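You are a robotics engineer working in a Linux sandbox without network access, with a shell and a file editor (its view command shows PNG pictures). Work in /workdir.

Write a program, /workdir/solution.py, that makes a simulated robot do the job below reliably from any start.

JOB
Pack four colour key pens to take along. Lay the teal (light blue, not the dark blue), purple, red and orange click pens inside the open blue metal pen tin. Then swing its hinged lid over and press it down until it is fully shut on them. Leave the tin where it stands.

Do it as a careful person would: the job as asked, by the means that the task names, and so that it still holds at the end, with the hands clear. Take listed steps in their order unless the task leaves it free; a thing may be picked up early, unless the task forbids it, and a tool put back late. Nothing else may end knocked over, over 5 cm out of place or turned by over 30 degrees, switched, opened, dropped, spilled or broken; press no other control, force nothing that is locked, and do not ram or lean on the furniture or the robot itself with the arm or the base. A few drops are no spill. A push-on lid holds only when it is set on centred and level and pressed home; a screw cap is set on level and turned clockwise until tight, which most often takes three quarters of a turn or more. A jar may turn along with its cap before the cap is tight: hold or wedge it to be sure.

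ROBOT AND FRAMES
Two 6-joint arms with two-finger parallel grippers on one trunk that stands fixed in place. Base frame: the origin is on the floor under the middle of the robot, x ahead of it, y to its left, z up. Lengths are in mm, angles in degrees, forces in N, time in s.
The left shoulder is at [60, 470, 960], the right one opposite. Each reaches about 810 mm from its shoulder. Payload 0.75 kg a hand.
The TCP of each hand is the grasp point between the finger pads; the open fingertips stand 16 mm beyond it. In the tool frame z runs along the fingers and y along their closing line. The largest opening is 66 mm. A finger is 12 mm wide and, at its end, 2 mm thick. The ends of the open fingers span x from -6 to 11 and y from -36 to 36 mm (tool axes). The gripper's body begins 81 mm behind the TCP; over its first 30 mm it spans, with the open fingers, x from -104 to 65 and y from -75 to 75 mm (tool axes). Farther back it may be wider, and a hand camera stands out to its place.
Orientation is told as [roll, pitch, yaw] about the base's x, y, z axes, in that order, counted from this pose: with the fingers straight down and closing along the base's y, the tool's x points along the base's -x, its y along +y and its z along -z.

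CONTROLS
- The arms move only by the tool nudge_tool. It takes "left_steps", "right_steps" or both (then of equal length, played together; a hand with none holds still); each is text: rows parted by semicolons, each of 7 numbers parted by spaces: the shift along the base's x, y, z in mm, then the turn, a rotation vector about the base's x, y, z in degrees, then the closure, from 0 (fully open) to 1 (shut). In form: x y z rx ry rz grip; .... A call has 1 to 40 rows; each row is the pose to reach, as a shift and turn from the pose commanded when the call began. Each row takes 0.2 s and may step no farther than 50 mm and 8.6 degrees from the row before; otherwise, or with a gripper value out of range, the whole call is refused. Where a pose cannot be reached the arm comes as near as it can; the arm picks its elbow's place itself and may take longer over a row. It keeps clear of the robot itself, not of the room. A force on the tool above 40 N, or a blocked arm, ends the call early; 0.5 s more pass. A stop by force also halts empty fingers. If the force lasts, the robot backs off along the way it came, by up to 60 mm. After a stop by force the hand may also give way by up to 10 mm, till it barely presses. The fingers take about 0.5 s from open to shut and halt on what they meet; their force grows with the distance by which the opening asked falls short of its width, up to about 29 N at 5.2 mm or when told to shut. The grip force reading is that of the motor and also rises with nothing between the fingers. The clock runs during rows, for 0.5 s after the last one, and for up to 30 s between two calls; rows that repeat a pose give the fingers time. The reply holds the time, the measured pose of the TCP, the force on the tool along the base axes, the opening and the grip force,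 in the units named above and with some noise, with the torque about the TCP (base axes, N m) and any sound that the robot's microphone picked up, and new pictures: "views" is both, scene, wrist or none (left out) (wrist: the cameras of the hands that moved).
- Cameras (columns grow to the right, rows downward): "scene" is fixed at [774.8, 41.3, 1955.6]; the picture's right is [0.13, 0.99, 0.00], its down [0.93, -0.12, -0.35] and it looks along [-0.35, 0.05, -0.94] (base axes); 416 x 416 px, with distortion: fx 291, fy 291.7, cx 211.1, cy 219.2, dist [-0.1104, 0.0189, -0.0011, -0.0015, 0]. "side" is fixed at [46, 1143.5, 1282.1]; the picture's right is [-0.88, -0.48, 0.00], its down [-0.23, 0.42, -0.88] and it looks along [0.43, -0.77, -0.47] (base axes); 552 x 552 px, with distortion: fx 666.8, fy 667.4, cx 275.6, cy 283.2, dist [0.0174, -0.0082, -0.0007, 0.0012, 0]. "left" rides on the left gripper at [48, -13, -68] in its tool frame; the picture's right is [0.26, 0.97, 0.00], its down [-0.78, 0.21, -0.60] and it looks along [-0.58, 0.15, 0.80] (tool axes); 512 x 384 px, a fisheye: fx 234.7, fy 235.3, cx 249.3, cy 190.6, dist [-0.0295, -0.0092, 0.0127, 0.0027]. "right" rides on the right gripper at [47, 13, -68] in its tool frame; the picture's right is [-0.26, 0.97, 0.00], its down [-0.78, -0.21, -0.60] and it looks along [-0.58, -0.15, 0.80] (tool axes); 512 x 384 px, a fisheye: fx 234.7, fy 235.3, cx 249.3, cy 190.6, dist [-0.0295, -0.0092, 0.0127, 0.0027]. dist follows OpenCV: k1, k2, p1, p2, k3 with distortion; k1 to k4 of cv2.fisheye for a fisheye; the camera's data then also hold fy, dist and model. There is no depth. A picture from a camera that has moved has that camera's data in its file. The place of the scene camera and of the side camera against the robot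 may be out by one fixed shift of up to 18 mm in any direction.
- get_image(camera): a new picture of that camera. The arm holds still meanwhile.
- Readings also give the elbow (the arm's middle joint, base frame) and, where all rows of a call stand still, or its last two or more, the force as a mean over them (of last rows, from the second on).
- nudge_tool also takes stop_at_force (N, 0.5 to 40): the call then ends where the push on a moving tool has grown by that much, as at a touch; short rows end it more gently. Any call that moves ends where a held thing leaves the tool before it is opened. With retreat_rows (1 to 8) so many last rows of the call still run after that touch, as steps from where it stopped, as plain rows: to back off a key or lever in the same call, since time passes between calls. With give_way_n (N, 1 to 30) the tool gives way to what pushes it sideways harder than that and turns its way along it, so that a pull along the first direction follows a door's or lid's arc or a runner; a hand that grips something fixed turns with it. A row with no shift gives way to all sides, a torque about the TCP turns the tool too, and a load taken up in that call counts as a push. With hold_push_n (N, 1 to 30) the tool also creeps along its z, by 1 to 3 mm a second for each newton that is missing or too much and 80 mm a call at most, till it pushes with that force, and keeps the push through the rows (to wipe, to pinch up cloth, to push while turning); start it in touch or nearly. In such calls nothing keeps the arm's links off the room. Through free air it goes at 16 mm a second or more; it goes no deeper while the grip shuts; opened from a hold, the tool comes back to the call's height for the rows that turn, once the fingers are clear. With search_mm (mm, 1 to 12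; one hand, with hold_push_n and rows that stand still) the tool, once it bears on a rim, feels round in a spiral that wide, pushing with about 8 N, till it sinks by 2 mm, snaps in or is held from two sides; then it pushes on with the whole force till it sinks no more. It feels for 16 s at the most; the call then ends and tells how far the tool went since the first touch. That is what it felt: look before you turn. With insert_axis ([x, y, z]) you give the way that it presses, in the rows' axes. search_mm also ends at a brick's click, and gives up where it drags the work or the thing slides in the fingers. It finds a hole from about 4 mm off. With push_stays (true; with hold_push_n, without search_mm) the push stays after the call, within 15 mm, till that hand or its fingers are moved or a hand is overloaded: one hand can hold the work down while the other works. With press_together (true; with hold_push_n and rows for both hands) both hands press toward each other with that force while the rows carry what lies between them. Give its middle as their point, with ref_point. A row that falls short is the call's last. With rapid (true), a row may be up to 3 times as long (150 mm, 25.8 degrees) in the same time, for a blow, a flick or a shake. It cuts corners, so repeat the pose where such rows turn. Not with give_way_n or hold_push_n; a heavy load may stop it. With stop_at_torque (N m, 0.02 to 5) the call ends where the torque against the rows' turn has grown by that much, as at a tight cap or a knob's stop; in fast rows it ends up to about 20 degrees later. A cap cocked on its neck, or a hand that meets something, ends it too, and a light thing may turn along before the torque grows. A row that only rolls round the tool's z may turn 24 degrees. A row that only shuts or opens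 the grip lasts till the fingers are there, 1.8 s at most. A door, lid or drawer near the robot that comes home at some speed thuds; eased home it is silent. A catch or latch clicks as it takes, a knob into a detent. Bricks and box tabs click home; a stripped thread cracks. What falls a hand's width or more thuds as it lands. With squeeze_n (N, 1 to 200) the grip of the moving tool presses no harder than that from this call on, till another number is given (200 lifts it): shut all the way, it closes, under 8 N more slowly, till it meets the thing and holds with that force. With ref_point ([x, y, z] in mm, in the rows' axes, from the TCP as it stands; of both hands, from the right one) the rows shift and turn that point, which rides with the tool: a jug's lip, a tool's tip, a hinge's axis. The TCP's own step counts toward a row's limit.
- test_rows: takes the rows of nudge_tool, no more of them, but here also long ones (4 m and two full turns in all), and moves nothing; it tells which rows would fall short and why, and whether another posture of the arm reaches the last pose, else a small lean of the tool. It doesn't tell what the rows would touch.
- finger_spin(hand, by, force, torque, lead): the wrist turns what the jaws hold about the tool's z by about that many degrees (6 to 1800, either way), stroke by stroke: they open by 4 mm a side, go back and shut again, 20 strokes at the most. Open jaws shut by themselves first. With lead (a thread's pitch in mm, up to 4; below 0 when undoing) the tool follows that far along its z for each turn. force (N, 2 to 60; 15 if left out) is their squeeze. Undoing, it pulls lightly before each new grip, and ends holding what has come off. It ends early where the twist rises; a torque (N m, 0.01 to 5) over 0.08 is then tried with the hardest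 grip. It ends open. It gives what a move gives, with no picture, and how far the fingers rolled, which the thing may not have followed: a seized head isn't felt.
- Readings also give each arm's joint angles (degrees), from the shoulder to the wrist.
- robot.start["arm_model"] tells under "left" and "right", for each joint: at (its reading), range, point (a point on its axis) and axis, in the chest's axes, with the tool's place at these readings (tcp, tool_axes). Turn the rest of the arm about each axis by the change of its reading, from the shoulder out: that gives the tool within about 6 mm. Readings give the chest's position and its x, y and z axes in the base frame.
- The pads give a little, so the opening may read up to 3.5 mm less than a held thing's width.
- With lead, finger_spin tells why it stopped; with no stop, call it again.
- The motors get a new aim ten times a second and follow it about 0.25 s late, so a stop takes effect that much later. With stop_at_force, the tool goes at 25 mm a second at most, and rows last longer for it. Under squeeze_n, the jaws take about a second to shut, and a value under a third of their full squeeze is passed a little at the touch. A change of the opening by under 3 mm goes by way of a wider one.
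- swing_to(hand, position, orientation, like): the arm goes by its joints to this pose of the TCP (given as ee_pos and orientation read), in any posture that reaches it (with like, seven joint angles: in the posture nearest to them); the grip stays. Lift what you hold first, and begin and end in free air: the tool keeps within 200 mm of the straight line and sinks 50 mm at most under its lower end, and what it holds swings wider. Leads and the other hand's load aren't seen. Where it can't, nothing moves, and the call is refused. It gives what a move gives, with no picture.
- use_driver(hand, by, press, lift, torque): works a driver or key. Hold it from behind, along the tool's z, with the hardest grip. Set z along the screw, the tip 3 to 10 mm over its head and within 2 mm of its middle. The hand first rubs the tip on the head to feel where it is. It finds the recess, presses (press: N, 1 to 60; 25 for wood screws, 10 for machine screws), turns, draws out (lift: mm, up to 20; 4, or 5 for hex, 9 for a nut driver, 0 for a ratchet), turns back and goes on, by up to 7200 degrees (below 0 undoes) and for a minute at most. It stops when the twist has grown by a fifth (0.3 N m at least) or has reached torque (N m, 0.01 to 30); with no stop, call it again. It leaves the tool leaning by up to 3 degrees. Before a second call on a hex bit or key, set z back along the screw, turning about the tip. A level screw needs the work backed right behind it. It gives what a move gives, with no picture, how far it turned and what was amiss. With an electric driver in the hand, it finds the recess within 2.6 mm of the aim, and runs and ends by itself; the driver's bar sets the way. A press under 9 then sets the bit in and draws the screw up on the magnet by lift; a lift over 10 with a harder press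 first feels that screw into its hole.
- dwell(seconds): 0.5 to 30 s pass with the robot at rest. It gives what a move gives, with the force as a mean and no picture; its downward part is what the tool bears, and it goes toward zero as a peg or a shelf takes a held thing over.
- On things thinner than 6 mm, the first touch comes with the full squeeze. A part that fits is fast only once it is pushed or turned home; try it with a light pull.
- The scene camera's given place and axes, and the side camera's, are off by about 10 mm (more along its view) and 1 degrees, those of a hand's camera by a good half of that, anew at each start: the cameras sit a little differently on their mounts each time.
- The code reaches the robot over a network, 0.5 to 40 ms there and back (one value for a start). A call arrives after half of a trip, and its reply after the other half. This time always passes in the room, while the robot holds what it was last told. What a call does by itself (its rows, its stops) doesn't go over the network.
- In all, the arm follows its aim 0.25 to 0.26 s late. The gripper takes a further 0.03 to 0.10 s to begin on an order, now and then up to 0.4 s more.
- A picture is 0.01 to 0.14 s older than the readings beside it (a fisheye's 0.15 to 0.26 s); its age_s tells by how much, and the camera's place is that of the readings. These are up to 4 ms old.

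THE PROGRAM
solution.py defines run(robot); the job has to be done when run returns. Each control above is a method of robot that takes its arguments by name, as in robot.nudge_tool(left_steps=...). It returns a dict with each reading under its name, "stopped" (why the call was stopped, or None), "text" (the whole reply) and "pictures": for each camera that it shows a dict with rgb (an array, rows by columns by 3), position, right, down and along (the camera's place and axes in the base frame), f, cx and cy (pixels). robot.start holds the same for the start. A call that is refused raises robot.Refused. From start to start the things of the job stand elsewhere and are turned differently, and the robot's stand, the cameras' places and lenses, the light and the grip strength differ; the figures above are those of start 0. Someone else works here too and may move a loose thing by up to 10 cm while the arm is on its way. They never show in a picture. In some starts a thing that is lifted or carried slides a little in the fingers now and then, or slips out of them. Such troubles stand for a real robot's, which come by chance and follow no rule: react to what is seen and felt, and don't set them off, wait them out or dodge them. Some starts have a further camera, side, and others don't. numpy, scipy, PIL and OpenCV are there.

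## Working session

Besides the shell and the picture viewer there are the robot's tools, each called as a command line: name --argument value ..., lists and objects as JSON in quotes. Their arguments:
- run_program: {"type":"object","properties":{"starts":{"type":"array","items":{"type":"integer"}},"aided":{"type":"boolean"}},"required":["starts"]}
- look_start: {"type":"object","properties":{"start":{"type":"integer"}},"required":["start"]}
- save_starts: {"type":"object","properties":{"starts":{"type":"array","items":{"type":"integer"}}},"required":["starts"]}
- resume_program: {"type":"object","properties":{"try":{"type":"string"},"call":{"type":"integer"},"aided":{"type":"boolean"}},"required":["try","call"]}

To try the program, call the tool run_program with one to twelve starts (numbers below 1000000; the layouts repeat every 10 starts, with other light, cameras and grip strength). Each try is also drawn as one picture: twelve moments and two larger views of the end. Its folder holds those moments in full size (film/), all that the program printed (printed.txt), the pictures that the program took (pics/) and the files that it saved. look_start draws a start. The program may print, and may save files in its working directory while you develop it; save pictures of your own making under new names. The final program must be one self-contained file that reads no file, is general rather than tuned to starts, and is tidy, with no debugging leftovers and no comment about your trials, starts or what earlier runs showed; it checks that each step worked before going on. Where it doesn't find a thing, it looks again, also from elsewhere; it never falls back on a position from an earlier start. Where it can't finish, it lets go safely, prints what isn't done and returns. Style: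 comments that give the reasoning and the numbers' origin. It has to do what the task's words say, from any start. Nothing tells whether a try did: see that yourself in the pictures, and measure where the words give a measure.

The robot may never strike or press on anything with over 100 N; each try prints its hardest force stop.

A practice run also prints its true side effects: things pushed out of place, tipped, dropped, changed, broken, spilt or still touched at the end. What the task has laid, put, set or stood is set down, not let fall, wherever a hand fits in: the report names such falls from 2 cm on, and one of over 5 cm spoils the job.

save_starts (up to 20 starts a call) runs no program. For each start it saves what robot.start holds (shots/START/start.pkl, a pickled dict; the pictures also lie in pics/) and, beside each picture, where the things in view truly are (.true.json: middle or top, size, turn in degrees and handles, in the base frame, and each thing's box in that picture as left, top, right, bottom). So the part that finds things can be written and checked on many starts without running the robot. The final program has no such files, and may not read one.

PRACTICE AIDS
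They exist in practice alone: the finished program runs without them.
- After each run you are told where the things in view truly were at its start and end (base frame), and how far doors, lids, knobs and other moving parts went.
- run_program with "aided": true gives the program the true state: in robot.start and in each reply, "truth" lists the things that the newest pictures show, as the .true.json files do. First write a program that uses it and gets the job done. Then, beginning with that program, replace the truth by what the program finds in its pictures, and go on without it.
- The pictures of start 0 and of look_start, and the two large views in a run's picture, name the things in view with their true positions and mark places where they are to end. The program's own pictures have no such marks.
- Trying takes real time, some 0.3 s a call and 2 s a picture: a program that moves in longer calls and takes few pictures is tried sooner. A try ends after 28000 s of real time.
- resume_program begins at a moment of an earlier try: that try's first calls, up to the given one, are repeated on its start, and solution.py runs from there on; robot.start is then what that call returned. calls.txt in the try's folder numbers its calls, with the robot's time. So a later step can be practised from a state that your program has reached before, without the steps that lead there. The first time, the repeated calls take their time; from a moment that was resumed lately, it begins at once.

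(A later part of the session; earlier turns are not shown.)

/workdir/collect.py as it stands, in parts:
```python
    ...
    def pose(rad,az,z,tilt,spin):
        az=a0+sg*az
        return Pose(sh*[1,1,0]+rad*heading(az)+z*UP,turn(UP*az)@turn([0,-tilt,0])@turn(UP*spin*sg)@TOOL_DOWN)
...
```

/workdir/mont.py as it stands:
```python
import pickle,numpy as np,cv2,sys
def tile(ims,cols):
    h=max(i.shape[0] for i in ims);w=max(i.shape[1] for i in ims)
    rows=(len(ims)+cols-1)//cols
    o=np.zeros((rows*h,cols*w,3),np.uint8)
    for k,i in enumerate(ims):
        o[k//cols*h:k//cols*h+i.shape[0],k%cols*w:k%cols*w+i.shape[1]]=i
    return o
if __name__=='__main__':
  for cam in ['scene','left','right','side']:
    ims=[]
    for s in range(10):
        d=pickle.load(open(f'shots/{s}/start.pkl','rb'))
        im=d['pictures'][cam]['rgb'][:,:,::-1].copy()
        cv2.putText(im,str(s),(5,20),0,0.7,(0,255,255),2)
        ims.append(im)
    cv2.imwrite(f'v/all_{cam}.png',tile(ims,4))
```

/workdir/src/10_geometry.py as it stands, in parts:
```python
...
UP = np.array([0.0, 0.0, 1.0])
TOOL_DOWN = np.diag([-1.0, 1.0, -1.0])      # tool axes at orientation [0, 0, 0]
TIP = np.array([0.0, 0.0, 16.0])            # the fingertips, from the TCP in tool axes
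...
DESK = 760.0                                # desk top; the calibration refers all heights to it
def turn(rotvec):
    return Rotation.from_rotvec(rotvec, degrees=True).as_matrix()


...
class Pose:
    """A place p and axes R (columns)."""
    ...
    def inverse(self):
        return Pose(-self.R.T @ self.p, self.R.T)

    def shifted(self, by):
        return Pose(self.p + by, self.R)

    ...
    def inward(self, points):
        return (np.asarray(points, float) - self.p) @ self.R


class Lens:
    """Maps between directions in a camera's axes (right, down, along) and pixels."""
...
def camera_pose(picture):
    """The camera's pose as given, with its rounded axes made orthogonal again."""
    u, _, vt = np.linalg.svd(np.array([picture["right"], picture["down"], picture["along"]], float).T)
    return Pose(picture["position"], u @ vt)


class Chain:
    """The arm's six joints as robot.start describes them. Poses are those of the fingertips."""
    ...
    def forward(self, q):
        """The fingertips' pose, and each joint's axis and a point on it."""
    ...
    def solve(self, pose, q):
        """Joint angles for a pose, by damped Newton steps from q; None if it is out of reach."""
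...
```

run_program --starts '[0,1,2,3,4,5,6,7,8,9]' --aided true

```text
start 0: the program ran to its end; ended at 56 s after 37 calls; force stops 0; side effects: none; picture: runs/004_start0/film.png
truly, at the start (base frame, mm): teal click pen middle [316.0, 693.0, 765.0], turned -134.0 degrees; pen tin top [559.0, 503.0, 764.0], turned 58.0 degrees; purple click pen middle [713.0, 506.0, 765.0], turned -112.0 degrees; orange click pen middle [632.0, 328.0, 765.0], turned -32.0 degrees; red click pen middle [422.0, 556.0, 765.0], turned 166.0 degrees; pen tin lid middle [511.0, 533.0, 821.0], turned to 115.0 degrees (shut 0.0, open 115.0); red pen clip middle [465.0, 546.0, 772.0], turned to -0.0 degrees (shut 0.0, open 9.0); orange pen clip middle [595.0, 352.0, 772.0], turned to -0.0 degrees (shut 0.0, open 9.0); pen tin middle [559.0, 503.0, 772.0], turned 58.0 degrees
truly, at the end (base frame, mm): teal click pen middle [316.0, 693.0, 765.0], turned -134.0 degrees; pen tin top [559.0, 503.0, 764.0], turned 58.0 degrees; purple click pen middle [713.0, 506.0, 765.0], turned -112.0 degrees; orange click pen middle [632.0, 328.0, 765.0], turned -32.0 degrees; red click pen middle [422.0, 556.0, 765.0], turned 166.0 degrees; pen tin lid middle [511.0, 533.0, 821.0], turned to 115.0 degrees (shut 0.0, open 115.0); purple pen clip middle [730.0, 547.0, 772.0], turned to -0.0 degrees (shut 0.0, open 9.0); lime green click pen middle [663.0, 616.0, 765.0], turned -34.0 degrees; blue click pen middle [670.0, 628.0, 765.0], turned -37.0 degrees; purple pen button middle [737.0, 565.0, 765.0], slid to -0.0 (shut 0.0, open 8.0); blue pen clip middle [631.0, 650.0, 769.0], turned to -0.0 degrees (shut 0.0, open 9.0); lime green pen clip middle [630.0, 646.0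, 765.0], turned to -0.0 degrees (shut 0.0, open 9.0); lime green pen button middle [610.0, 651.0, 765.0], slid to -0.0 (shut 0.0, open 8.0); blue pen button middle [622.0, 664.0, 765.0], slid to 3.5 (shut 0.0, open 8.0); pen tin middle [559.0, 503.0, 772.0], turned 58.0 degrees; brown pen button middle [605.0, 743.0, 765.0], slid to -0.0 (shut 0.0, open 8.0)
truly, parts that move: pen tin lid turns from 0 (shut) to 115 (open) degrees: 115 at the start, 115 to 115 on the way, 115 at the end; red pen clip turns from 0 (shut) to 9 (open) degrees: -0 at the start, -0 to -0 on the way, -0 at the end; orange pen clip turns from 0 (shut) to 9 (open) degrees: -0 at the start, -0 to -0 on the way, -0 at the end; lime green pen button slides from 0 (shut) to 8 (open) mm: -0 at the start, -0 to -0 on the way, -0 at the end; blue pen clip turns from 0 (shut) to 9 (open) degrees: -0 at the start, -0 to -0 on the way, -0 at the end; lime green pen clip turns from 0 (shut) to 9 (open) degrees: -0 at the start, -0 to -0 on the way, -0 at the end; blue pen button slides from 0 (shut) to 8 (open) mm: 3.5 at the start, 3.5 to 3.5 on the way, 3.5 at the end; purple pen clip turns from 0 (shut) to 9 (open) degrees: -0 at the start, -0 to -0 on the way, -0 at the end
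real 70 s cpu 1 s calls 38

start 1: the program ran to its end; ended at 54 s after 37 calls; force stops 0; side effects: none; picture: runs/004_start1/film.png
truly, at the start (base frame, mm): teal click pen middle [695.0, -461.0, 765.0], turned -62.0 degrees; pen tin top [506.0, -575.0, 764.0], turned 144.0 degrees; purple click pen middle [439.0, -823.0, 765.0], turned -167.0 degrees; orange click pen middle [362.0, -612.0, 765.0], turned 2.0 degrees; red click pen middle [578.0, -400.0, 765.0], turned 67.0 degrees; pen tin lid middle [472.0, -620.0, 821.0], turned to 115.0 degrees (shut 0.0, open 115.0); orange pen clip middle [317.0, -613.0, 772.0], turned to -0.0 degrees (shut 0.0, open 9.0); pen tin middle [506.0, -575.0, 772.0], turned 144.0 degrees
truly, at the end (base frame, mm): teal click pen middle [695.0, -461.0, 765.0], turned -62.0 degrees; pen tin top [506.0, -575.0, 764.0], turned 144.0 degrees; purple click pen middle [439.0, -823.0, 765.0], turned -167.0 degrees; orange click pen middle [362.0, -612.0, 765.0], turned 2.0 degrees; red click pen middle [578.0, -400.0, 765.0], turned 67.0 degrees; pen tin lid middle [472.0, -620.0, 821.0], turned to 115.0 degrees (shut 0.0, open 115.0); brown pen button middle [672.0, -676.0, 765.0], slid to -0.0 (shut 0.0, open 8.0); green pen button middle [694.0, -674.0, 765.0], slid to 3.5 (shut 0.0, open 8.0); brown pen clip middle [691.0, -683.0, 765.0], turned to -0.0 degrees (shut 0.0, open 9.0); green pen clip middle [702.0, -689.0, 769.0], turned to -0.0 degrees (shut 0.0, open 9.0); blue pen button middle [594.0, -693.0, 765.0], slid to 3.5 (shut 0.0, open 8.0); lime green pen button middle [580.0, -680.0, 765.0], slid to -0.0 (shut 0.0, open 8.0); blue pen clip middle [579.0, -701.0, 769.0], turned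 to -0.0 degrees (shut 0.0, open 9.0); lime green pen clip middle [576.0, -700.0, 765.0], turned to -0.0 degrees (shut 0.0, open 9.0); brown click pen middle [719.0, -719.0, 765.0], turned -43.0 degrees; green click pen middle [740.0, -713.0, 765.0], turned -41.0 degrees
truly, parts that move: pen tin lid turns from 0 (shut) to 115 (open) degrees: 115 at the start, 115 to 115 on the way, 115 at the end; orange pen clip turns from 0 (shut) to 9 (open) degrees: -0 at the start, -0 to -0 on the way, -0 at the end; blue pen clip turns from 0 (shut) to 9 (open) degrees: -0 at the start, -0 to -0 on the way, -0 at the end; teal pen clip turns from 0 (shut) to 9 (open) degrees: -0 at the start, -0 to -0 on the way, -0 at the end; purple pen clip turns from 0 (shut) to 9 (open) degrees: -0 at the start, -0 to -0 on the way, -0 at the end; green pen clip turns from 0 (shut) to 9 (open) degrees: -0 at the start, -0 to -0 on the way, -0 at the end; red pen clip turns from 0 (shut) to 9 (open) degrees: -0 at the start, -0 to -0 on the way, -0 at the end; tabbed bible pages turns from 0 (shut) to 180 (open) degrees: -0 at the start, -0 to -0 on the way, -0 at the end
real 76 s cpu 1 s calls 38

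start 2: the program ran to its end; ended at 55 s after 37 calls; force stops 0; side effects: none; picture: runs/004_start2/film.png
truly, at the start (base frame, mm): teal click pen middle [598.0, -463.0, 765.0], turned 113.0 degrees; pen tin top [422.0, -527.0, 764.0], turned 22.0 degrees; purple click pen middle [343.0, -862.0, 765.0], turned 19.0 degrees; orange click pen middle [340.0, -710.0, 765.0], turned -47.0 degrees; red click pen middle [718.0, -377.0, 765.0], turned -174.0 degrees; pen tin lid middle [401.0, -475.0, 821.0], turned to 115.0 degrees (shut 0.0, open 115.0); pen tin middle [422.0, -527.0, 772.0], turned 22.0 degrees
truly, at the end (base frame, mm): teal click pen middle [598.0, -463.0, 765.0], turned 113.0 degrees; pen tin top [422.0, -527.0, 764.0], turned 22.0 degrees; purple click pen middle [343.0, -862.0, 765.0], turned 19.0 degrees; orange click pen middle [340.0, -710.0, 765.0], turned -47.0 degrees; red click pen middle [718.0, -377.0, 765.0], turned -174.0 degrees; pen tin lid middle [401.0, -475.0, 821.0], turned to 115.0 degrees (shut 0.0, open 115.0); brown pen button middle [672.0, -676.0, 765.0], slid to -0.0 (shut 0.0, open 8.0); green pen button middle [694.0, -674.0, 765.0], slid to 3.5 (shut 0.0, open 8.0); brown pen clip middle [691.0, -683.0, 765.0], turned to -0.0 degrees (shut 0.0, open 9.0); green pen clip middle [702.0, -689.0, 769.0], turned to -0.0 degrees (shut 0.0, open 9.0); blue pen button middle [594.0, -693.0, 765.0], slid to 3.5 (shut 0.0, open 8.0); lime green pen button middle [580.0, -680.0, 765.0], slid to -0.0 (shut 0.0, open 8.0); blue pen clip middle [579.0, -701.0, 769.0], turned to -0.0 degrees (shut 0.0, open 9.0); teal pen button middle [623.0, -521.0, 765.0], slid to -0.0 (shut 0.0, open 8.0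); brown click pen middle [719.0, -719.0, 765.0], turned -43.0 degrees; lime green pen clip middle [576.0, -700.0, 765.0], turned to -0.0 degrees (shut 0.0, open 9.0)
truly, parts that move: pen tin lid turns from 0 (shut) to 115 (open) degrees: 115 at the start, 115 to 115 on the way, 115 at the end; teal pen clip turns from 0 (shut) to 9 (open) degrees: -0 at the start, -0 to -0 on the way, -0 at the end; teal pen button slides from 0 (shut) to 8 (open) mm: -0 at the start, -0 to -0 on the way, -0 at the end; orange pen clip turns from 0 (shut) to 9 (open) degrees: -0 at the start, -0 to -0 on the way, -0 at the end; brown pen button slides from 0 (shut) to 8 (open) mm: -0 at the start, -0 to -0 on the way, -0 at the end; brown pen clip turns from 0 (shut) to 9 (open) degrees: -0 at the start, -0 to -0 on the way, -0 at the end; green pen clip turns from 0 (shut) to 9 (open) degrees: -0 at the start, -0 to -0 on the way, -0 at the end; orange pen button slides from 0 (shut) to 8 (open) mm: -0 at the start, -0 to -0 on the way, -0 at the end
real 78 s cpu 1 s calls 38

start 3: the program ran to its end; ended at 56 s after 37 calls; force stops 0; side effects: none; picture: runs/004_start3/film.png
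truly, at the start (base frame, mm): teal click pen middle [301.0, 931.0, 765.0], turned 138.0 degrees; pen tin top [477.0, 540.0, 764.0], turned 46.0 degrees; purple click pen middle [701.0, 586.0, 765.0], turned 54.0 degrees; orange click pen middle [619.0, 416.0, 765.0], turned 11.0 degrees; red click pen middle [436.0, 815.0, 765.0], turned -11.0 degrees; pen tin lid middle [437.0, 580.0, 821.0], turned to 115.0 degrees (shut 0.0, open 115.0); pen tin middle [477.0, 540.0, 772.0], turned 46.0 degrees; orange pen clip middle [575.0, 407.0, 772.0], turned to -0.0 degrees (shut 0.0, open 9.0); lime green click pen middle [592.0, 686.0, 765.0], turned -34.0 degrees; purple pen clip middle [675.0, 550.0, 772.0], turned to -0.0 degrees (shut 0.0, open 9.0); blue click pen middle [599.0, 698.0, 765.0], turned -37.0 degrees; red pen clip middle [392.0, 823.0, 772.0], turned to -0.0 degrees (shut 0.0, open 9.0)
truly, at the end (base frame, mm): teal click pen middle [301.0, 931.0, 765.0], turned 138.0 degrees; pen tin top [477.0, 540.0, 764.0], turned 46.0 degrees; purple click pen middle [701.0, 586.0, 765.0], turned 54.0 degrees; orange click pen middle [619.0, 416.0, 765.0], turned 11.0 degrees; red click pen middle [436.0, 815.0, 765.0], turned -11.0 degrees; pen tin lid middle [437.0, 580.0, 821.0], turned to 115.0 degrees (shut 0.0, open 115.0); purple pen clip middle [675.0, 550.0, 772.0], turned to -0.0 degrees (shut 0.0, open 9.0); lime green click pen middle [592.0, 686.0, 765.0], turned -34.0 degrees; blue click pen middle [599.0, 698.0, 765.0], turned -37.0 degrees; purple pen button middle [664.0, 535.0, 765.0], slid to -0.0 (shut 0.0, open 8.0); blue pen clip middle [560.0, 720.0, 769.0], turned to -0.0 degrees (shut 0.0, open 9.0); lime green pen clip middle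 [559.0, 717.0, 765.0], turned to -0.0 degrees (shut 0.0, open 9.0); blue pen button middle [551.0, 735.0, 765.0], slid to 3.5 (shut 0.0, open 8.0); lime green pen button middle [539.0, 722.0, 765.0], slid to -0.0 (shut 0.0, open 8.0); pen tin middle [477.0, 540.0, 772.0], turned 46.0 degrees; brown pen button middle [534.0, 814.0, 765.0], slid to -0.0 (shut 0.0, open 8.0)
truly, parts that move: pen tin lid turns from 0 (shut) to 115 (open) degrees: 115 at the start, 115 to 115 on the way, 115 at the end; orange pen clip turns from 0 (shut) to 9 (open) degrees: -0 at the start, -0 to -0 on the way, -0 at the end; purple pen clip turns from 0 (shut) to 9 (open) degrees: -0 at the start, -0 to -0 on the way, -0 at the end; red pen clip turns from 0 (shut) to 9 (open) degrees: -0 at the start, -0 to -0 on the way, -0 at the end; green pen clip turns from 0 (shut) to 9 (open) degrees: -0 at the start, -0 to -0 on the way, -0 at the end; right table drawer slides from 0 (shut) to 300 (open) mm: 0 at the start, 0 to 0 on the way, 0 at the end; teal pen clip turns from 0 (shut) to 9 (open) degrees: -0 at the start, -0 to -0 on the way, -0 at the end; blue pen clip turns from 0 (shut) to 9 (open) degrees: -0 at the start, -0 to -0 on the way, -0 at the end
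real 67 s cpu 1 s calls 38

start 4: the program ran to its end; ended at 55 s after 37 calls; force stops 0; side effects: none; picture: runs/004_start4/film.png
truly, at the start (base frame, mm): teal click pen middle [699.0, -451.0, 765.0], turned -117.0 degrees; pen tin top [421.0, -562.0, 764.0], turned 126.0 degrees; purple click pen middle [415.0, -861.0, 765.0], turned -172.0 degrees; orange click pen middle [236.0, -674.0, 765.0], turned 20.0 degrees; red click pen middle [614.0, -584.0, 765.0], turned 19.0 degrees; pen tin lid middle [375.0, -595.0, 821.0], turned to 115.0 degrees (shut 0.0, open 115.0); pen tin middle [421.0, -562.0, 772.0], turned 126.0 degrees; red pen clip middle [572.0, -598.0, 772.0], turned to -0.0 degrees (shut 0.0, open 9.0); orange pen clip middle [194.0, -689.0, 772.0], turned to -0.0 degrees (shut 0.0, open 9.0); orange pen button middle [176.0, -696.0, 765.0], slid to -0.0 (shut 0.0, open 8.0)
truly, at the end (base frame, mm): teal click pen middle [699.0, -451.0, 765.0], turned -117.0 degrees; pen tin top [421.0, -562.0, 764.0], turned 126.0 degrees; purple click pen middle [415.0, -861.0, 765.0], turned -172.0 degrees; orange click pen middle [236.0, -674.0, 765.0], turned 20.0 degrees; red click pen middle [614.0, -584.0, 765.0], turned 19.0 degrees; pen tin lid middle [375.0, -595.0, 821.0], turned to 115.0 degrees (shut 0.0, open 115.0); brown pen button middle [672.0, -675.0, 765.0], slid to -0.0 (shut 0.0, open 8.0); brown pen clip middle [691.0, -683.0, 765.0], turned to -0.0 degrees (shut 0.0, open 9.0); blue pen button middle [594.0, -693.0, 765.0], slid to 3.5 (shut 0.0, open 8.0); green pen button middle [694.0, -674.0, 765.0], slid to 3.5 (shut 0.0, open 8.0); green pen clip middle [702.0, -689.0, 769.0], turned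 to -0.0 degrees (shut 0.0, open 9.0); blue pen clip middle [579.0, -701.0, 769.0], turned to -0.0 degrees (shut 0.0, open 9.0); lime green pen button middle [580.0, -680.0, 765.0], slid to -0.0 (shut 0.0, open 8.0); lime green pen clip middle [576.0, -700.0, 765.0], turned to -0.0 degrees (shut 0.0, open 9.0); brown click pen middle [719.0, -719.0, 765.0], turned -43.0 degrees; red pen clip middle [572.0, -598.0, 772.0], turned to -0.0 degrees (shut 0.0, open 9.0)
truly, parts that move: pen tin lid turns from 0 (shut) to 115 (open) degrees: 115 at the start, 115 to 115 on the way, 115 at the end; red pen clip turns from 0 (shut) to 9 (open) degrees: -0 at the start, -0 to -0 on the way, -0 at the end; orange pen clip turns from 0 (shut) to 9 (open) degrees: -0 at the start, -0 to -0 on the way, -0 at the end; orange pen button slides from 0 (shut) to 8 (open) mm: -0 at the start, -0 to -0 on the way, -0 at the end; lime green pen button slides from 0 (shut) to 8 (open) mm: -0 at the start, -0 to -0 on the way, -0 at the end; blue pen clip turns from 0 (shut) to 9 (open) degrees: -0 at the start, -0 to -0 on the way, -0 at the end; green pen clip turns from 0 (shut) to 9 (open) degrees: -0 at the start, -0 to -0 on the way, -0 at the end; purple pen clip turns from 0 (shut) to 9 (open) degrees: -0 at the start, -0 to -0 on the way, -0 at the end
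real 75 s cpu 1 s calls 38

start 5: the program ran to its end; ended at 55 s after 37 calls; force stops 0; side effects: none; picture: runs/004_start5/film.png
truly, at the start (base frame, mm): teal click pen middle [483.0, 588.0, 765.0], turned 38.0 degrees; pen tin top [526.0, 457.0, 764.0], turned -131.0 degrees; purple click pen middle [719.0, 480.0, 765.0], turned -155.0 degrees; orange click pen middle [618.0, 368.0, 765.0], turned 153.0 degrees; red click pen middle [491.0, 735.0, 765.0], turned -142.0 degrees; pen tin lid middle [569.0, 420.0, 821.0], turned to 115.0 degrees (shut 0.0, open 115.0); teal pen clip middle [448.0, 561.0, 772.0], turned to -0.0 degrees (shut 0.0, open 9.0); pen tin middle [526.0, 457.0, 772.0], turned -131.0 degrees
truly, at the end (base frame, mm): teal click pen middle [483.0, 588.0, 765.0], turned 38.0 degrees; pen tin top [526.0, 457.0, 764.0], turned -131.0 degrees; purple click pen middle [719.0, 480.0, 765.0], turned -155.0 degrees; orange click pen middle [618.0, 368.0, 765.0], turned 153.0 degrees; red click pen middle [491.0, 735.0, 765.0], turned -142.0 degrees; pen tin lid middle [569.0, 420.0, 821.0], turned to 115.0 degrees (shut 0.0, open 115.0); purple pen clip middle [759.0, 499.0, 772.0], turned to -0.0 degrees (shut 0.0, open 9.0); lime green click pen middle [663.0, 616.0, 765.0], turned -34.0 degrees; blue click pen middle [670.0, 628.0, 765.0], turned -37.0 degrees; blue pen clip middle [631.0, 650.0, 769.0], turned to -0.0 degrees (shut 0.0, open 9.0); lime green pen clip middle [630.0, 646.0, 765.0], turned to -0.0 degrees (shut 0.0, open 9.0); orange pen clip middle [657.0, 348.0, 772.0], turned to -0.0 degrees (shut 0.0, open 9.0); pen tin middle [526.0, 457.0, 772.0], turned -131.0 degrees; lime green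 pen button middle [610.0, 651.0, 765.0], slid to -0.0 (shut 0.0, open 8.0); orange pen button middle [675.0, 339.0, 765.0], slid to -0.0 (shut 0.0, open 8.0); blue pen button middle [622.0, 664.0, 765.0], slid to 3.5 (shut 0.0, open 8.0)
truly, parts that move: pen tin lid turns from 0 (shut) to 115 (open) degrees: 115 at the start, 115 to 115 on the way, 115 at the end; teal pen clip turns from 0 (shut) to 9 (open) degrees: -0 at the start, -0 to -0 on the way, -0 at the end; orange pen clip turns from 0 (shut) to 9 (open) degrees: -0 at the start, -0 to -0 on the way, -0 at the end; orange pen button slides from 0 (shut) to 8 (open) mm: -0 at the start, -0 to -0 on the way, -0 at the end; blue pen clip turns from 0 (shut) to 9 (open) degrees: -0 at the start, -0 to -0 on the way, -0 at the end; purple pen clip turns from 0 (shut) to 9 (open) degrees: -0 at the start, -0 to -0 on the way, -0 at the end; red pen clip turns from 0 (shut) to 9 (open) degrees: -0 at the start, -0 to -0 on the way, -0 at the end; green pen clip turns from 0 (shut) to 9 (open) degrees: -0 at the start, -0 to -0 on the way, -0 at the end
real 71 s cpu 1 s calls 38

start 6: the program ran to its end; ended at 56 s after 37 calls; force stops 0; side effects: none; picture: runs/004_start6/film.png
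truly, at the start (base frame, mm): teal click pen middle [732.0, -457.0, 765.0], turned -39.0 degrees; pen tin top [510.0, -539.0, 764.0], turned 172.0 degrees; purple click pen middle [368.0, -779.0, 765.0], turned 153.0 degrees; orange click pen middle [374.0, -647.0, 765.0], turned -90.0 degrees; red click pen middle [635.0, -331.0, 765.0], turned 149.0 degrees; pen tin lid middle [503.0, -595.0, 821.0], turned to 115.0 degrees (shut 0.0, open 115.0); orange pen clip middle [374.0, -603.0, 772.0], turned to -0.0 degrees (shut 0.0, open 9.0); pen tin middle [510.0, -539.0, 772.0], turned 172.0 degrees
truly, at the end (base frame, mm): teal click pen middle [732.0, -457.0, 765.0], turned -39.0 degrees; pen tin top [510.0, -539.0, 764.0], turned 172.0 degrees; purple click pen middle [368.0, -779.0, 765.0], turned 153.0 degrees; orange click pen middle [374.0, -647.0, 765.0], turned -90.0 degrees; red click pen middle [635.0, -331.0, 765.0], turned 149.0 degrees; pen tin lid middle [503.0, -595.0, 821.0], turned to 115.0 degrees (shut 0.0, open 115.0); blue pen clip middle [650.0, -631.0, 769.0], turned to -0.0 degrees (shut 0.0, open 9.0); blue pen button middle [664.0, -622.0, 765.0], slid to 3.5 (shut 0.0, open 8.0); lime green pen button middle [651.0, -609.0, 765.0], slid to -0.0 (shut 0.0, open 8.0); lime green pen clip middle [647.0, -630.0, 765.0], turned to -0.0 degrees (shut 0.0, open 9.0); blue click pen middle [628.0, -670.0, 765.0], turned -127.0 degrees; lime green click pen middle [616.0, -663.0, 765.0], turned -124.0 degrees; brown pen button middle [743.0, -605.0, 765.0], slid to -0.0 (shut 0.0, open 8.0); brown pen clip middle [762.0, -612.0, 765.0], turned to -0.0 degrees (shut 0.0, open 9.0); green pen button middle [765.0, -603.0, 765.0], slid to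 3.5 (shut 0.0, open 8.0); green pen clip middle [773.0, -618.0, 769.0], turned to -0.0 degrees (shut 0.0, open 9.0)
truly, parts that move: pen tin lid turns from 0 (shut) to 115 (open) degrees: 115 at the start, 115 to 115 on the way, 115 at the end; orange pen clip turns from 0 (shut) to 9 (open) degrees: -0 at the start, -0 to -0 on the way, -0 at the end; lime green pen button slides from 0 (shut) to 8 (open) mm: -0 at the start, -0 to -0 on the way, -0 at the end; blue pen clip turns from 0 (shut) to 9 (open) degrees: -0 at the start, -0 to -0 on the way, -0 at the end; lime green pen clip turns from 0 (shut) to 9 (open) degrees: -0 at the start, -0 to -0 on the way, -0 at the end; blue pen button slides from 0 (shut) to 8 (open) mm: 3.5 at the start, 3.5 to 3.5 on the way, 3.5 at the end; teal pen clip turns from 0 (shut) to 9 (open) degrees: -0 at the start, -0 to -0 on the way, -0 at the end; red pen clip turns from 0 (shut) to 9 (open) degrees: -0 at the start, -0 to -0 on the way, -0 at the end
real 74 s cpu 1 s calls 38

start 7: the program ran to its end; ended at 55 s after 37 calls; force stops 0; side effects: none; picture: runs/004_start7/film.png
truly, at the start (base frame, mm): teal click pen middle [421.0, 812.0, 765.0], turned -177.0 degrees; pen tin top [496.0, 526.0, 764.0], turned 139.0 degrees; purple click pen middle [713.0, 579.0, 765.0], turned -16.0 degrees; orange click pen middle [672.0, 365.0, 765.0], turned -154.0 degrees; red click pen middle [278.0, 657.0, 765.0], turned -25.0 degrees; pen tin lid middle [459.0, 484.0, 821.0], turned to 115.0 degrees (shut 0.0, open 115.0); pen tin middle [496.0, 526.0, 772.0], turned 139.0 degrees; red pen clip middle [238.0, 676.0, 772.0], turned to -0.0 degrees (shut 0.0, open 9.0)
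truly, at the end (base frame, mm): teal click pen middle [421.0, 812.0, 765.0], turned -177.0 degrees; pen tin top [496.0, 526.0, 764.0], turned 139.0 degrees; purple click pen middle [713.0, 579.0, 765.0], turned -16.0 degrees; orange click pen middle [672.0, 365.0, 765.0], turned -154.0 degrees; red click pen middle [278.0, 657.0, 765.0], turned -25.0 degrees; pen tin lid middle [459.0, 484.0, 821.0], turned to 115.0 degrees (shut 0.0, open 115.0); purple pen clip middle [670.0, 591.0, 772.0], turned to -0.0 degrees (shut 0.0, open 9.0); purple pen button middle [651.0, 596.0, 765.0], slid to -0.0 (shut 0.0, open 8.0); lime green click pen middle [592.0, 686.0, 765.0], turned -34.0 degrees; blue click pen middle [599.0, 699.0, 765.0], turned -37.0 degrees; blue pen clip middle [560.0, 721.0, 769.0], turned to -0.0 degrees (shut 0.0, open 9.0); lime green pen clip middle [559.0, 717.0, 765.0], turned to -0.0 degrees (shut 0.0, open 9.0); lime green pen button middle [539.0, 722.0, 765.0], slid to -0.0 (shut 0.0, open 8.0); blue pen button middle [551.0, 735.0, 765.0], slid to 3.5 (shut 0.0, open 8.0); pen tin middle [496.0, 526.0, 772.0], turned 139.0 degrees; tabbed bible pages middle [872.0, 541.0, 778.0], turned to -0.0 degrees (shut 0.0, open 180.0)
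truly, parts that move: pen tin lid turns from 0 (shut) to 115 (open) degrees: 115 at the start, 115 to 115 on the way, 115 at the end; red pen clip turns from 0 (shut) to 9 (open) degrees: -0 at the start, -0 to -0 on the way, -0 at the end; purple pen clip turns from 0 (shut) to 9 (open) degrees: -0 at the start, -0 to -0 on the way, -0 at the end; blue pen clip turns from 0 (shut) to 9 (open) degrees: -0 at the start, -0 to -0 on the way, -0 at the end; orange pen clip turns from 0 (shut) to 9 (open) degrees: -0 at the start, -0 to -0 on the way, -0 at the end; orange pen button slides from 0 (shut) to 8 (open) mm: -0 at the start, -0 to -0 on the way, -0 at the end; teal pen clip turns from 0 (shut) to 9 (open) degrees: -0 at the start, -0 to -0 on the way, -0 at the end; green pen clip turns from 0 (shut) to 9 (open) degrees: -0 at the start, -0 to -0 on the way, -0 at the end
real 73 s cpu 1 s calls 38

start 8: the program ran to its end; ended at 55 s after 37 calls; force stops 0; side effects: none; picture: runs/004_start8/film.png
truly, at the start (base frame, mm): teal click pen middle [395.0, 751.0, 765.0], turned 126.0 degrees; pen tin top [462.0, 544.0, 764.0], turned -138.0 degrees; purple click pen middle [695.0, 463.0, 765.0], turned -30.0 degrees; orange click pen middle [680.0, 364.0, 765.0], turned 104.0 degrees; red click pen middle [289.0, 717.0, 765.0], turned 120.0 degrees; pen tin lid middle [499.0, 502.0, 821.0], turned to 115.0 degrees (shut 0.0, open 115.0); pen tin middle [462.0, 544.0, 772.0], turned -138.0 degrees; red pen button middle [321.0, 661.0, 765.0], slid to -0.0 (shut 0.0, open 8.0); red pen clip middle [311.0, 678.0, 772.0], turned to -0.0 degrees (shut 0.0, open 9.0)
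truly, at the end (base frame, mm): teal click pen middle [395.0, 751.0, 765.0], turned 126.0 degrees; pen tin top [462.0, 544.0, 764.0], turned -138.0 degrees; purple click pen middle [695.0, 463.0, 765.0], turned -30.0 degrees; orange click pen middle [680.0, 364.0, 765.0], turned 104.0 degrees; red click pen middle [289.0, 717.0, 765.0], turned 120.0 degrees; pen tin lid middle [499.0, 502.0, 821.0], turned to 115.0 degrees (shut 0.0, open 115.0); lime green click pen middle [592.0, 686.0, 765.0], turned -34.0 degrees; blue click pen middle [599.0, 699.0, 765.0], turned -37.0 degrees; blue pen clip middle [560.0, 721.0, 769.0], turned to -0.0 degrees (shut 0.0, open 9.0); lime green pen clip middle [559.0, 717.0, 765.0], turned to -0.0 degrees (shut 0.0, open 9.0); purple pen button middle [640.0, 496.0, 765.0], slid to -0.0 (shut 0.0, open 8.0); blue pen button middle [551.0, 735.0, 765.0], slid to 3.5 (shut 0.0, open 8.0); lime green pen button middle [539.0, 722.0, 765.0], slid to -0.0 (shut 0.0, open 8.0); purple pen clip middle [657.0, 486.0, 772.0], turned to -0.0 degrees (shut 0.0, open 9.0); pen tin middle [462.0, 544.0, 772.0], turned -138.0 degrees; brown pen button middle [534.0, 814.0, 765.0], slid to -0.0 (shut 0.0, open 8.0)
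truly, parts that move: pen tin lid turns from 0 (shut) to 115 (open) degrees: 115 at the start, 115 to 115 on the way, 115 at the end; red pen button slides from 0 (shut) to 8 (open) mm: -0 at the start, -0 to -0 on the way, -0 at the end; red pen clip turns from 0 (shut) to 9 (open) degrees: -0 at the start, -0 to -0 on the way, -0 at the end; teal pen button slides from 0 (shut) to 8 (open) mm: -0 at the start, -0 to -0 on the way, -0 at the end; purple pen button slides from 0 (shut) to 8 (open) mm: -0 at the start, -0 to -0 on the way, -0 at the end; teal pen clip turns from 0 (shut) to 9 (open) degrees: -0 at the start, -0 to -0 on the way, -0 at the end; purple pen clip turns from 0 (shut) to 9 (open) degrees: -0 at the start, -0 to -0 on the way, -0 at the end; lime green pen button slides from 0 (shut) to 8 (open) mm: -0 at the start, -0 to -0 on the way, -0 at the end
real 75 s cpu 1 s calls 38

start 9: the program ran to its end; ended at 55 s after 37 calls; force stops 0; side effects: none; picture: runs/004_start9/film.png
truly, at the start (base frame, mm): teal click pen middle [709.0, -536.0, 765.0], turned -157.0 degrees; pen tin top [495.0, -636.0, 764.0], turned 45.0 degrees; purple click pen middle [315.0, -774.0, 765.0], turned 43.0 degrees; orange click pen middle [369.0, -862.0, 765.0], turned 26.0 degrees; red click pen middle [503.0, -496.0, 765.0], turned 53.0 degrees; pen tin lid middle [455.0, -597.0, 821.0], turned to 115.0 degrees (shut 0.0, open 115.0); red pen clip middle [476.0, -532.0, 772.0], turned to -0.0 degrees (shut 0.0, open 9.0); pen tin middle [495.0, -636.0, 772.0], turned 45.0 degrees
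truly, at the end (base frame, mm): teal click pen middle [709.0, -536.0, 765.0], turned -157.0 degrees; purple click pen middle [315.0, -774.0, 765.0], turned 43.0 degrees; orange click pen middle [369.0, -862.0, 765.0], turned 26.0 degrees; red click pen middle [503.0, -496.0, 765.0], turned 53.0 degrees; pen tin lid middle [455.0, -597.0, 821.0], turned to 115.0 degrees (shut 0.0, open 115.0); blue pen clip middle [579.0, -701.0, 769.0], turned to -0.0 degrees (shut 0.0, open 9.0); blue pen button middle [594.0, -693.0, 765.0], slid to 3.5 (shut 0.0, open 8.0); blue click pen middle [557.0, -741.0, 765.0], turned -127.0 degrees; lime green pen clip middle [576.0, -700.0, 765.0], turned to -0.0 degrees (shut 0.0, open 9.0); lime green click pen middle [545.0, -733.0, 765.0], turned -124.0 degrees; lime green pen button middle [580.0, -680.0, 765.0], slid to -0.0 (shut 0.0, open 8.0); brown pen button middle [672.0, -675.0, 765.0], slid to -0.0 (shut 0.0, open 8.0); brown pen clip middle [691.0, -683.0, 765.0], turned to -0.0 degrees (shut 0.0, open 9.0); green pen clip middle [702.0, -689.0, 769.0], turned to -0.0 degrees (shut 0.0, open 9.0); brown click pen middle [719.0, -719.0, 765.0], turned -43.0 degrees; green pen button middle [694.0, -674.0, 765.0], slid to 3.5 (shut 0.0, open 8.0)
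truly, parts that move: pen tin lid turns from 0 (shut) to 115 (open) degrees: 115 at the start, 115 to 115 on the way, 115 at the end; red pen clip turns from 0 (shut) to 9 (open) degrees: -0 at the start, -0 to -0 on the way, -0 at the end; blue pen clip turns from 0 (shut) to 9 (open) degrees: -0 at the start, -0 to -0 on the way, -0 at the end; green pen clip turns from 0 (shut) to 9 (open) degrees: -0 at the start, -0 to -0 on the way, -0 at the end; purple pen clip turns from 0 (shut) to 9 (open) degrees: -0 at the start, -0 to -0 on the way, -0 at the end; orange pen clip turns from 0 (shut) to 9 (open) degrees: -0 at the start, -0 to -0 on the way, -0 at the end; tabbed bible pages turns from 0 (shut) to 180 (open) degrees: -0 at the start, -0 to -0 on the way, -0 at the end; bible cover turns from 180 (shut) to 0 (open) degrees: 0 at the start, 0 to 0 on the way, 0 at the end
real 72 s cpu 1 s calls 38
```

```bash
cd /workdir; cat > src/20_calibration.py <<'E'


# ---------------------------------------------------------------- pictures

class View:
    """A picture with the pose that it was taken from. For a hand camera, q holds the joints."""

    def __init__(self, picture, q=None, opening=None):
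        self.rgb = np.asarray(picture["rgb"], np.float32)
        self.lens = Lens(picture)
        self.pose = camera_pose(picture)
        self.q, self.opening = q, opening
        height, width = self.rgb.shape[:2]
        self.usable = np.ones((height, width), np.float32)
        if self.lens.fisheye:
            # The fisheye's picture is a disc of about 1.1 f in radius, with a dark border.
            v, u = np.mgrid[:height, :width]
            self.usable *= np.hypot(u - width / 2, v - height / 2) < 1.05 * self.lens.f[0]

    def pixels(self, points):
        return self.lens.pixels(self.pose.inward(points))

    def on_plane(self, pixels, z):
        rays = self.lens.rays(pixels) @ self.pose.R.T
        return self.pose.p + rays * ((z - self.pose.p[2]) / np.minimum(rays[..., 2], -1e-3))[..., None]

    def sample(self, layer, points):
        """A per-pixel layer read out where a 2-D array of points appears; 0 outside the picture."""
        uv = self.pixels(points).astype(np.float32)
        return cv2.remap(layer, uv[..., 0], uv[..., 1], cv2.INTER_LINEAR)

    def pixel_size(self, points):
        """How many mm of a level surface one pixel covers there, in its longer direction."""
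        distance = np.linalg.norm(points - self.pose.p, axis=-1)
        drop = np.maximum(self.pose.p[2] - points[..., 2], 1.0)
        return distance * (distance / drop if self.lens.fisheye else 1.0) / self.lens.f[0]


def grid(origin, first, second, a, b):
    """The points origin + a[i] * first + b[j] * second."""
    return origin + np.multiply.outer(a, first)[:, None] + np.multiply.outer(b, second)[None]


def masked_blur(values, mask, sigma):
    return cv2.GaussianBlur(values * mask, (0, 0), sigma) / (cv2.GaussianBlur(mask, (0, 0), sigma) + 1e-4)


def is_wood(rgb):
    """The desk is a strong orange-brown; the floor is a much paler brown and fails the blue test."""
    r, g, b = np.moveaxis(cv2.GaussianBlur(rgb, (0, 0), 1.0), -1, 0)
    return (r > 35) & (b < 0.52 * r) & (g < 0.85 * r) & (g > 0.27 * r)


# ---------------------------------------------------------------- calibration

FINGER_CORNER = np.array([5.0, 33.6, 0.0])  # open fingertip's corner on the camera's side, from the tips' middle


def finger_corners(views, mount):
    """Pixels of both open fingertips' corners, or None. The fingers are the part that is
    colourless in every picture, while the desk moves behind them."""
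    colour = np.percentile([v.rgb.max(-1) - v.rgb.min(-1) for v in views], 70, axis=0).astype(np.float32)
    lens, found = views[0].lens, []
    for side in (1, -1):
        corner = FINGER_CORNER * [1, side, 1]
        expected, ahead = lens.pixels(mount.inward([corner, corner + [1.0, -0.6 * side, 0.6]]))
        ahead = (ahead - expected) / np.linalg.norm(ahead - expected)
        # The mount is off by about 6 mm, or 15 px at the fingertips: search three times as far.
        steps = np.arange(-45, 45, 0.25)
        uv = grid(expected, ahead, np.array([-ahead[1], ahead[0]]), steps, steps).astype(np.float32)
        patch = cv2.remap(colour, uv[..., 0], uv[..., 1], cv2.INTER_CUBIC)
        dark, bright = np.percentile(patch, [2, 80])
        labels, count = ndimage.label(patch < dark + 0.45 * (bright - dark))
        if count == 0 or bright < dark + 20:
            return None
        rows, columns = np.nonzero(labels == 1 + np.argmax(np.bincount(labels.ravel())[1:]))
        if rows.max() >= len(steps) - 2:
            return None
        front = rows >= rows.max() - 1
        found.append(uv[rows[front], columns[front]].mean(0))
    return np.array(found)


def grain_map(view, points):
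    """The desk's fine grain as seen from above, and where it is to be trusted."""
    wood = cv2.erode((is_wood(view.rgb) * view.usable).astype(np.float32), np.ones((5, 5)))
    mask = ((view.sample(wood, points) > 0.99) & (view.pixel_size(points) < 3.2)).astype(np.float32)
    shade = view.sample(np.log(0.5 * view.rgb[..., 0] + view.rgb[..., 1] + 10), points)
    return (masked_blur(shade, mask, 1.0) - masked_blur(shade, mask, 5.0)) * mask, mask


def match_grain(first, second, reach, half=15):
    """Cells (i, j) of the first grain map and where the same patch of grain lies in the second."""
    box = (2 * half + 1, 2 * half + 1)
    filled_1, filled_2 = cv2.boxFilter(first[1], -1, box), cv2.boxFilter(second[1], -1, box)
    margin = half + reach
    candidates = (filled_1 > 0.9) & (filled_2 > 0.6)
    pairs = []
    for i, j in margin + 14 * np.argwhere(candidates[margin:-margin:14, margin:-margin:14]):
        score = cv2.matchTemplate(second[0][i - margin:i + margin + 1, j - margin:j + margin + 1],
                                  first[0][i - half:i + half + 1, j - half:j + half + 1], cv2.TM_CCORR_NORMED)
        score *= filled_2[i - reach:i + reach + 1, j - reach:j + reach + 1] > 0.8
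        a, b = np.unravel_index(np.argmax(score), score.shape)
        w = score[max(a - 1, 0):a + 2, max(b - 1, 0):b + 2].astype(float)
        if w.shape != (3, 3) or w[1, 1] < 0.55 or w.min() <= 0:
            continue
        # A paraboloid through the peak gives the fraction of a cell.
        mixed = (w[2, 2] + w[0, 0] - w[0, 2] - w[2, 0]) / 4
        bend = np.array([[w[2, 1] + w[0, 1] - 2 * w[1, 1], mixed], [mixed, w[1, 2] + w[1, 0] - 2 * w[1, 1]]])
        if np.linalg.det(bend) > 1e-6:
            part = -np.linalg.solve(bend, [(w[2, 1] - w[0, 1]) / 2, (w[1, 2] - w[1, 0]) / 2])
            if np.abs(part).max() < 1:
                pairs.append([i, j, i + a - reach + part[0], j + b - reach + part[1]])
    if len(pairs) < 8:
        return np.zeros((0, 4))
    # Two views of one plane differ by a homography; false matches and raised things do not fit it.
    pairs = np.array(pairs)
    _, fits = cv2.findHomography(pairs[:, :2], pairs[:, 2:], cv2.RANSAC, 1.5)
    return pairs[fits.ravel() > 0] if fits is not None and fits.sum() >= 8 else np.zeros((0, 4))


class Calibration:
    """Where the fingertips and the hand camera truly are, given the motors' readings.

    The readings are off by some degrees, mostly through a fixed offset of each joint. These
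    offsets, the sag under gravity, the height above the desk and the camera's mount are fitted
    so that the desk's grain lies in one place in all pictures and the fingertips appear where
    they are seen. The first joint's offset only turns the whole picture of the world, so it is left out.
    """

    # Expected size of each unknown: 5 joint offsets (deg), 3 sags (deg per m of lever), height (mm),
    # the mount's shift (mm) and turn (deg).
    SPREAD = np.array([2, 2, 4, 4, 4, 1, 1, 1, 20, 6, 6, 6, 1, 1, 1], float)

    def __init__(self, chain, given_mount):
        self.chain, self.given_mount = chain, given_mount
        self.x = np.zeros(len(self.SPREAD))

    def mount(self, x=None):
        x = self.x if x is None else x
        return Pose(self.given_mount.p + x[9:12], turn(x[12:15]) @ self.given_mount.R)

    def tips(self, q, x=None):
        x = self.x if x is None else x
        read, axes, points = self.chain.forward(q)
        offset = np.r_[0, x[:5]]
        # Shoulder, elbow and wrist sag in step with the hand's lever about their axes.
        levers = np.sum(np.cross(read.p - 100 * read.R[:, 2] - points, -UP) * axes, axis=1) / 1000
        offset[[1, 2, 4]] += x[5:8] * levers[[1, 2, 4]]
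        return self.chain.forward(q + offset)[0].shifted(x[8] * UP)

    def camera(self, q, x=None):
        return self.tips(q, x) @ self.mount(x)

    def joints_for(self, pose, q):
        """The motor angles that put the true fingertips at this pose, or None."""
        for _ in range(3):
            q = self.chain.solve(pose @ self.tips(q).inverse() @ self.chain.forward(q)[0], q)
            if q is None:
                break
        return q

    def fit(self, views, corners):
        """Fit to pictures of the desk; returns how many grain matches agree with the result."""
        cell, agreeing = 1.5, 0
        for view in views:
            view.pose = self.camera(view.q)
        middle = np.mean([v.pose.p for v in views], axis=0)
        steps = cell * np.arange(-330, 330)
        points = grid(np.r_[middle[:2], DESK], np.eye(3)[0], np.eye(3)[1], steps, steps)
        # 6 degrees of error shift the desk by up to 60 mm between two pictures; later rounds search less far.
        for reach in (40, 10, 4):
            maps = [grain_map(view, points) for view in views]
            matches = []
            for i in range(1, len(views)):
                shared = [np.sum(maps[i][1] * maps[j][1]) for j in range(i)]
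                for j in np.argsort(shared)[::-1][:3 if reach > 10 else 5]:
                    pairs = match_grain(maps[i], maps[j], reach)
                    if len(pairs):
                        places = [points[0, 0] + cell * np.c_[cells, np.zeros(len(cells))]
                                  for cells in (pairs[:, :2], pairs[:, 2:])]
                        matches.append((i, j, views[i].pose.inward(places[0]), views[j].pose.inward(places[1])))
            if not matches:
                return 0
            agreeing = self._adjust(views, matches, corners)
            for view in views:
                view.pose = self.camera(view.q)
        return agreeing

    def _adjust(self, views, matches, corners):
        """Gauss-Newton with weights that shut out matches which stay far off."""
        lens = views[0].lens

        def misses(x):
            cameras = [self.camera(view.q, x) for view in views]
            grain = []
            for i, j, *rays in matches:
                hits, distances = [], []
                for camera, ray in zip((cameras[i], cameras[j]), rays):
                    ray = ray @ camera.R.T
                    ray *= ((DESK - camera.p[2]) / ray[:, 2])[:, None]
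                    hits.append((camera.p + ray)[:, :2])
                    distances.append(np.linalg.norm(ray, axis=1))
                grain.append((hits[0] - hits[1]) * (lens.f[0] / np.hypot(*distances))[:, None])   # in pixels
            fingers = np.zeros(4)
            if corners is not None:
                seen = lens.pixels(self.mount(x).inward([FINGER_CORNER, FINGER_CORNER * [1, -1, 1]]))
                fingers = 3 * (seen - corners).ravel()
            return np.r_[np.concatenate(grain).ravel(), fingers, x / self.SPREAD]

        count = 2 * sum(len(m[2]) for m in matches)
        for tolerance in (20, 10, 5, 2.5, 1.2, 0.8, 0.8):
            miss = misses(self.x)
            J = np.stack([misses(self.x + 0.001 * e) - miss for e in np.eye(len(self.x))], 1) / 0.001
            weight = np.ones(len(miss))
            weight[:count] = 1 / (1 + (miss[:count] / tolerance) ** 2)
            self.x = self.x - np.linalg.solve(J.T @ (J * weight[:, None]), J.T @ (weight * miss))
        self.last = misses(self.x)[:count+4]
        return int(np.sum(np.hypot(*misses(self.x)[:count].reshape(-1, 2).T) < 1.0))
E
cat > dev.py <<'E'
import glob,pickle,sys,time,os
exec(''.join(open(f).read() for f in sorted(glob.glob('/workdir/src/*.py'))))
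from mont import tile
np.set_printoptions(precision=1,suppress=True,linewidth=200)
def readpose(r,h):
    R=Rotation.from_euler('xyz',r[h+'_orientation'],degrees=True).as_matrix()@TOOL_DOWN
    return Pose(r[h+'_ee_pos'],R)@Pose(TIP,np.eye(3))
def load(d):
    log=pickle.load(open(d+'/log.pkl','rb'));s=log[0][2]
    h='left' if any('left_steps' in l[1] for l in log) else 'right'
    ch=Chain(s,h);gm=readpose(s,h).inverse()@camera_pose(s['pictures'][h])
    views=[];last=s
    for k,(n,a,r) in enumerate(log[1:],1):
        if h+'_ee_pos' in r: last=r
        if h in r.get('pictures',{}):
            p=r['pictures'][h]
            q=ch.solve(camera_pose(p)@gm.inverse(),np.array(last[h+'_joint angles'])[ch.used])
            v=View(p,q,last[h+'_gripper_width']);v.k=k;v.truth=r.get('truth');views.append(v)
    return log,h,ch,gm,views
def u8(a,g=1.0): return (255*np.clip(a/255.,0,1)**g).astype(np.uint8)[...,::-1].copy()
E
cat > t1.py <<'E'
from dev import *
out=[]
for s in range(10):
    log,h,ch,gm,views=load(f'runs/004_start{s}')
    t=time.time()
    cor=finger_corners(views[:8],gm)
    cal=Calibration(ch,gm)
    n=cal.fit(views,None)
    m=cal.mount()
    tri=[]
    for c,sg in zip(cor,(1,-1)):
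        ray=m.R@views[0].lens.rays(c); tri.append(m.p+ray*(0-m.p[2])/ray[2])
    print(s,h,n,len(cal.last)//2,'%.2f'%np.median(abs(cal.last)),cal.x,'corners',tri[0][:2],tri[1][:2],'%.0fs'%(time.time()-t))
    im=cv2.resize(u8(views[1].rgb,0.7),None,fx=4,fy=4,interpolation=cv2.INTER_CUBIC)
    for c in cor:
        cv2.circle(im,tuple((c*4+1.5).round().astype(int)),2,(0,255,0),-1)
        x,y=(c*4).astype(int);out.append(im[y-70:y+90,x-80:x+80])
cv2.imwrite('v/a.png',tile(out,10))
E
python3 t1.py
```

```text
0 left 3359 3373 0.09 [ 0.4 -0.3 -0.1  1.2 -2.1 -0.2  0.2 -0.2  2.5 -0.6 -2.4  3.6 -0.3 -0.2  0.2] corners [ 8.9 33.6] [  9.3 -33.3] 17s
1 right 4084 4092 0.12 [-0.5  0.5 -2.8  1.2  1.1  0.4 -0.7 -0.8 -0.7  6.3  2.2 -1.   0.4  0.   0.1] corners [ 6.7 34.7] [  7.3 -33.2] 17s
2 right 4360 4374 0.12 [-0.1  0.4  3.  -1.  -0.6  0.1 -0.6 -0.9  0.3 -1.2 -0.6 -4.4 -0.7 -0.1 -0. ] corners [ 9.3 33.7] [  8.6 -33.6] 17s
3 left 3580 3599 0.12 [-0.4  0.2  1.9 -2.6  1.9  0.8 -2.3 -2.6 -6.5 -4.5  8.4 -3.7 -0.1 -0.1 -0.3] corners [ 7.3 35.1] [  7.2 -35.1] 16s
4 right 3997 4027 0.11 [-0.3  0.4  0.9  1.1 -5.   0.3 -0.5 -0.3 -0.5 -5.3 -7.7 12.2 -0.6 -0.  -0.2] corners [ 6.7 33.8] [  7.1 -33.7] 14s
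5 left 3416 3442 0.13 [ -0.1   0.1  -4.5   4.4  -0.7   0.5  -2.4  -0.3  -2.9   6.5  -2.4 -16.1  -0.9   0.9   0.1] corners [ 7.  34.5] [  7.8 -34.5] 12s
6 right 3299 3314 0.09 [-0.4  0.4 -2.  -0.  -3.4  0.4 -1.7 -0.1 -2.7 -0.5 -3.6 -0.1  0.6 -0.9 -0.1] corners [ 6.8 33.5] [  6.2 -34.7] 12s
7 left 3794 3820 0.13 [-1.   0.7 -1.5 -1.8  0.7  0.7 -1.4  0.3 -4.8 -0.  -1.5 -1.2 -0.4  0.2 -0. ] corners [ 7.  34.7] [  8.2 -33.8] 15s
8 left 4063 4083 0.11 [  1.   -1.2   0.9   0.1   1.2  -0.6   1.1  -0.3   1.5   8.1  -2.  -10.    0.4   0.5  -0.1] corners [ 8.7 34. ] [  8.3 -33. ] 15s
9 right 3628 3660 0.10 [-0.1 -0.   1.9  0.2 -0.3  0.2  0.2 -0.8  0.9  5.   4.9 -3.6 -0.5 -0.4 -0.1] corners [ 9.5 35.2] [  9.8 -31.3] 15s
```

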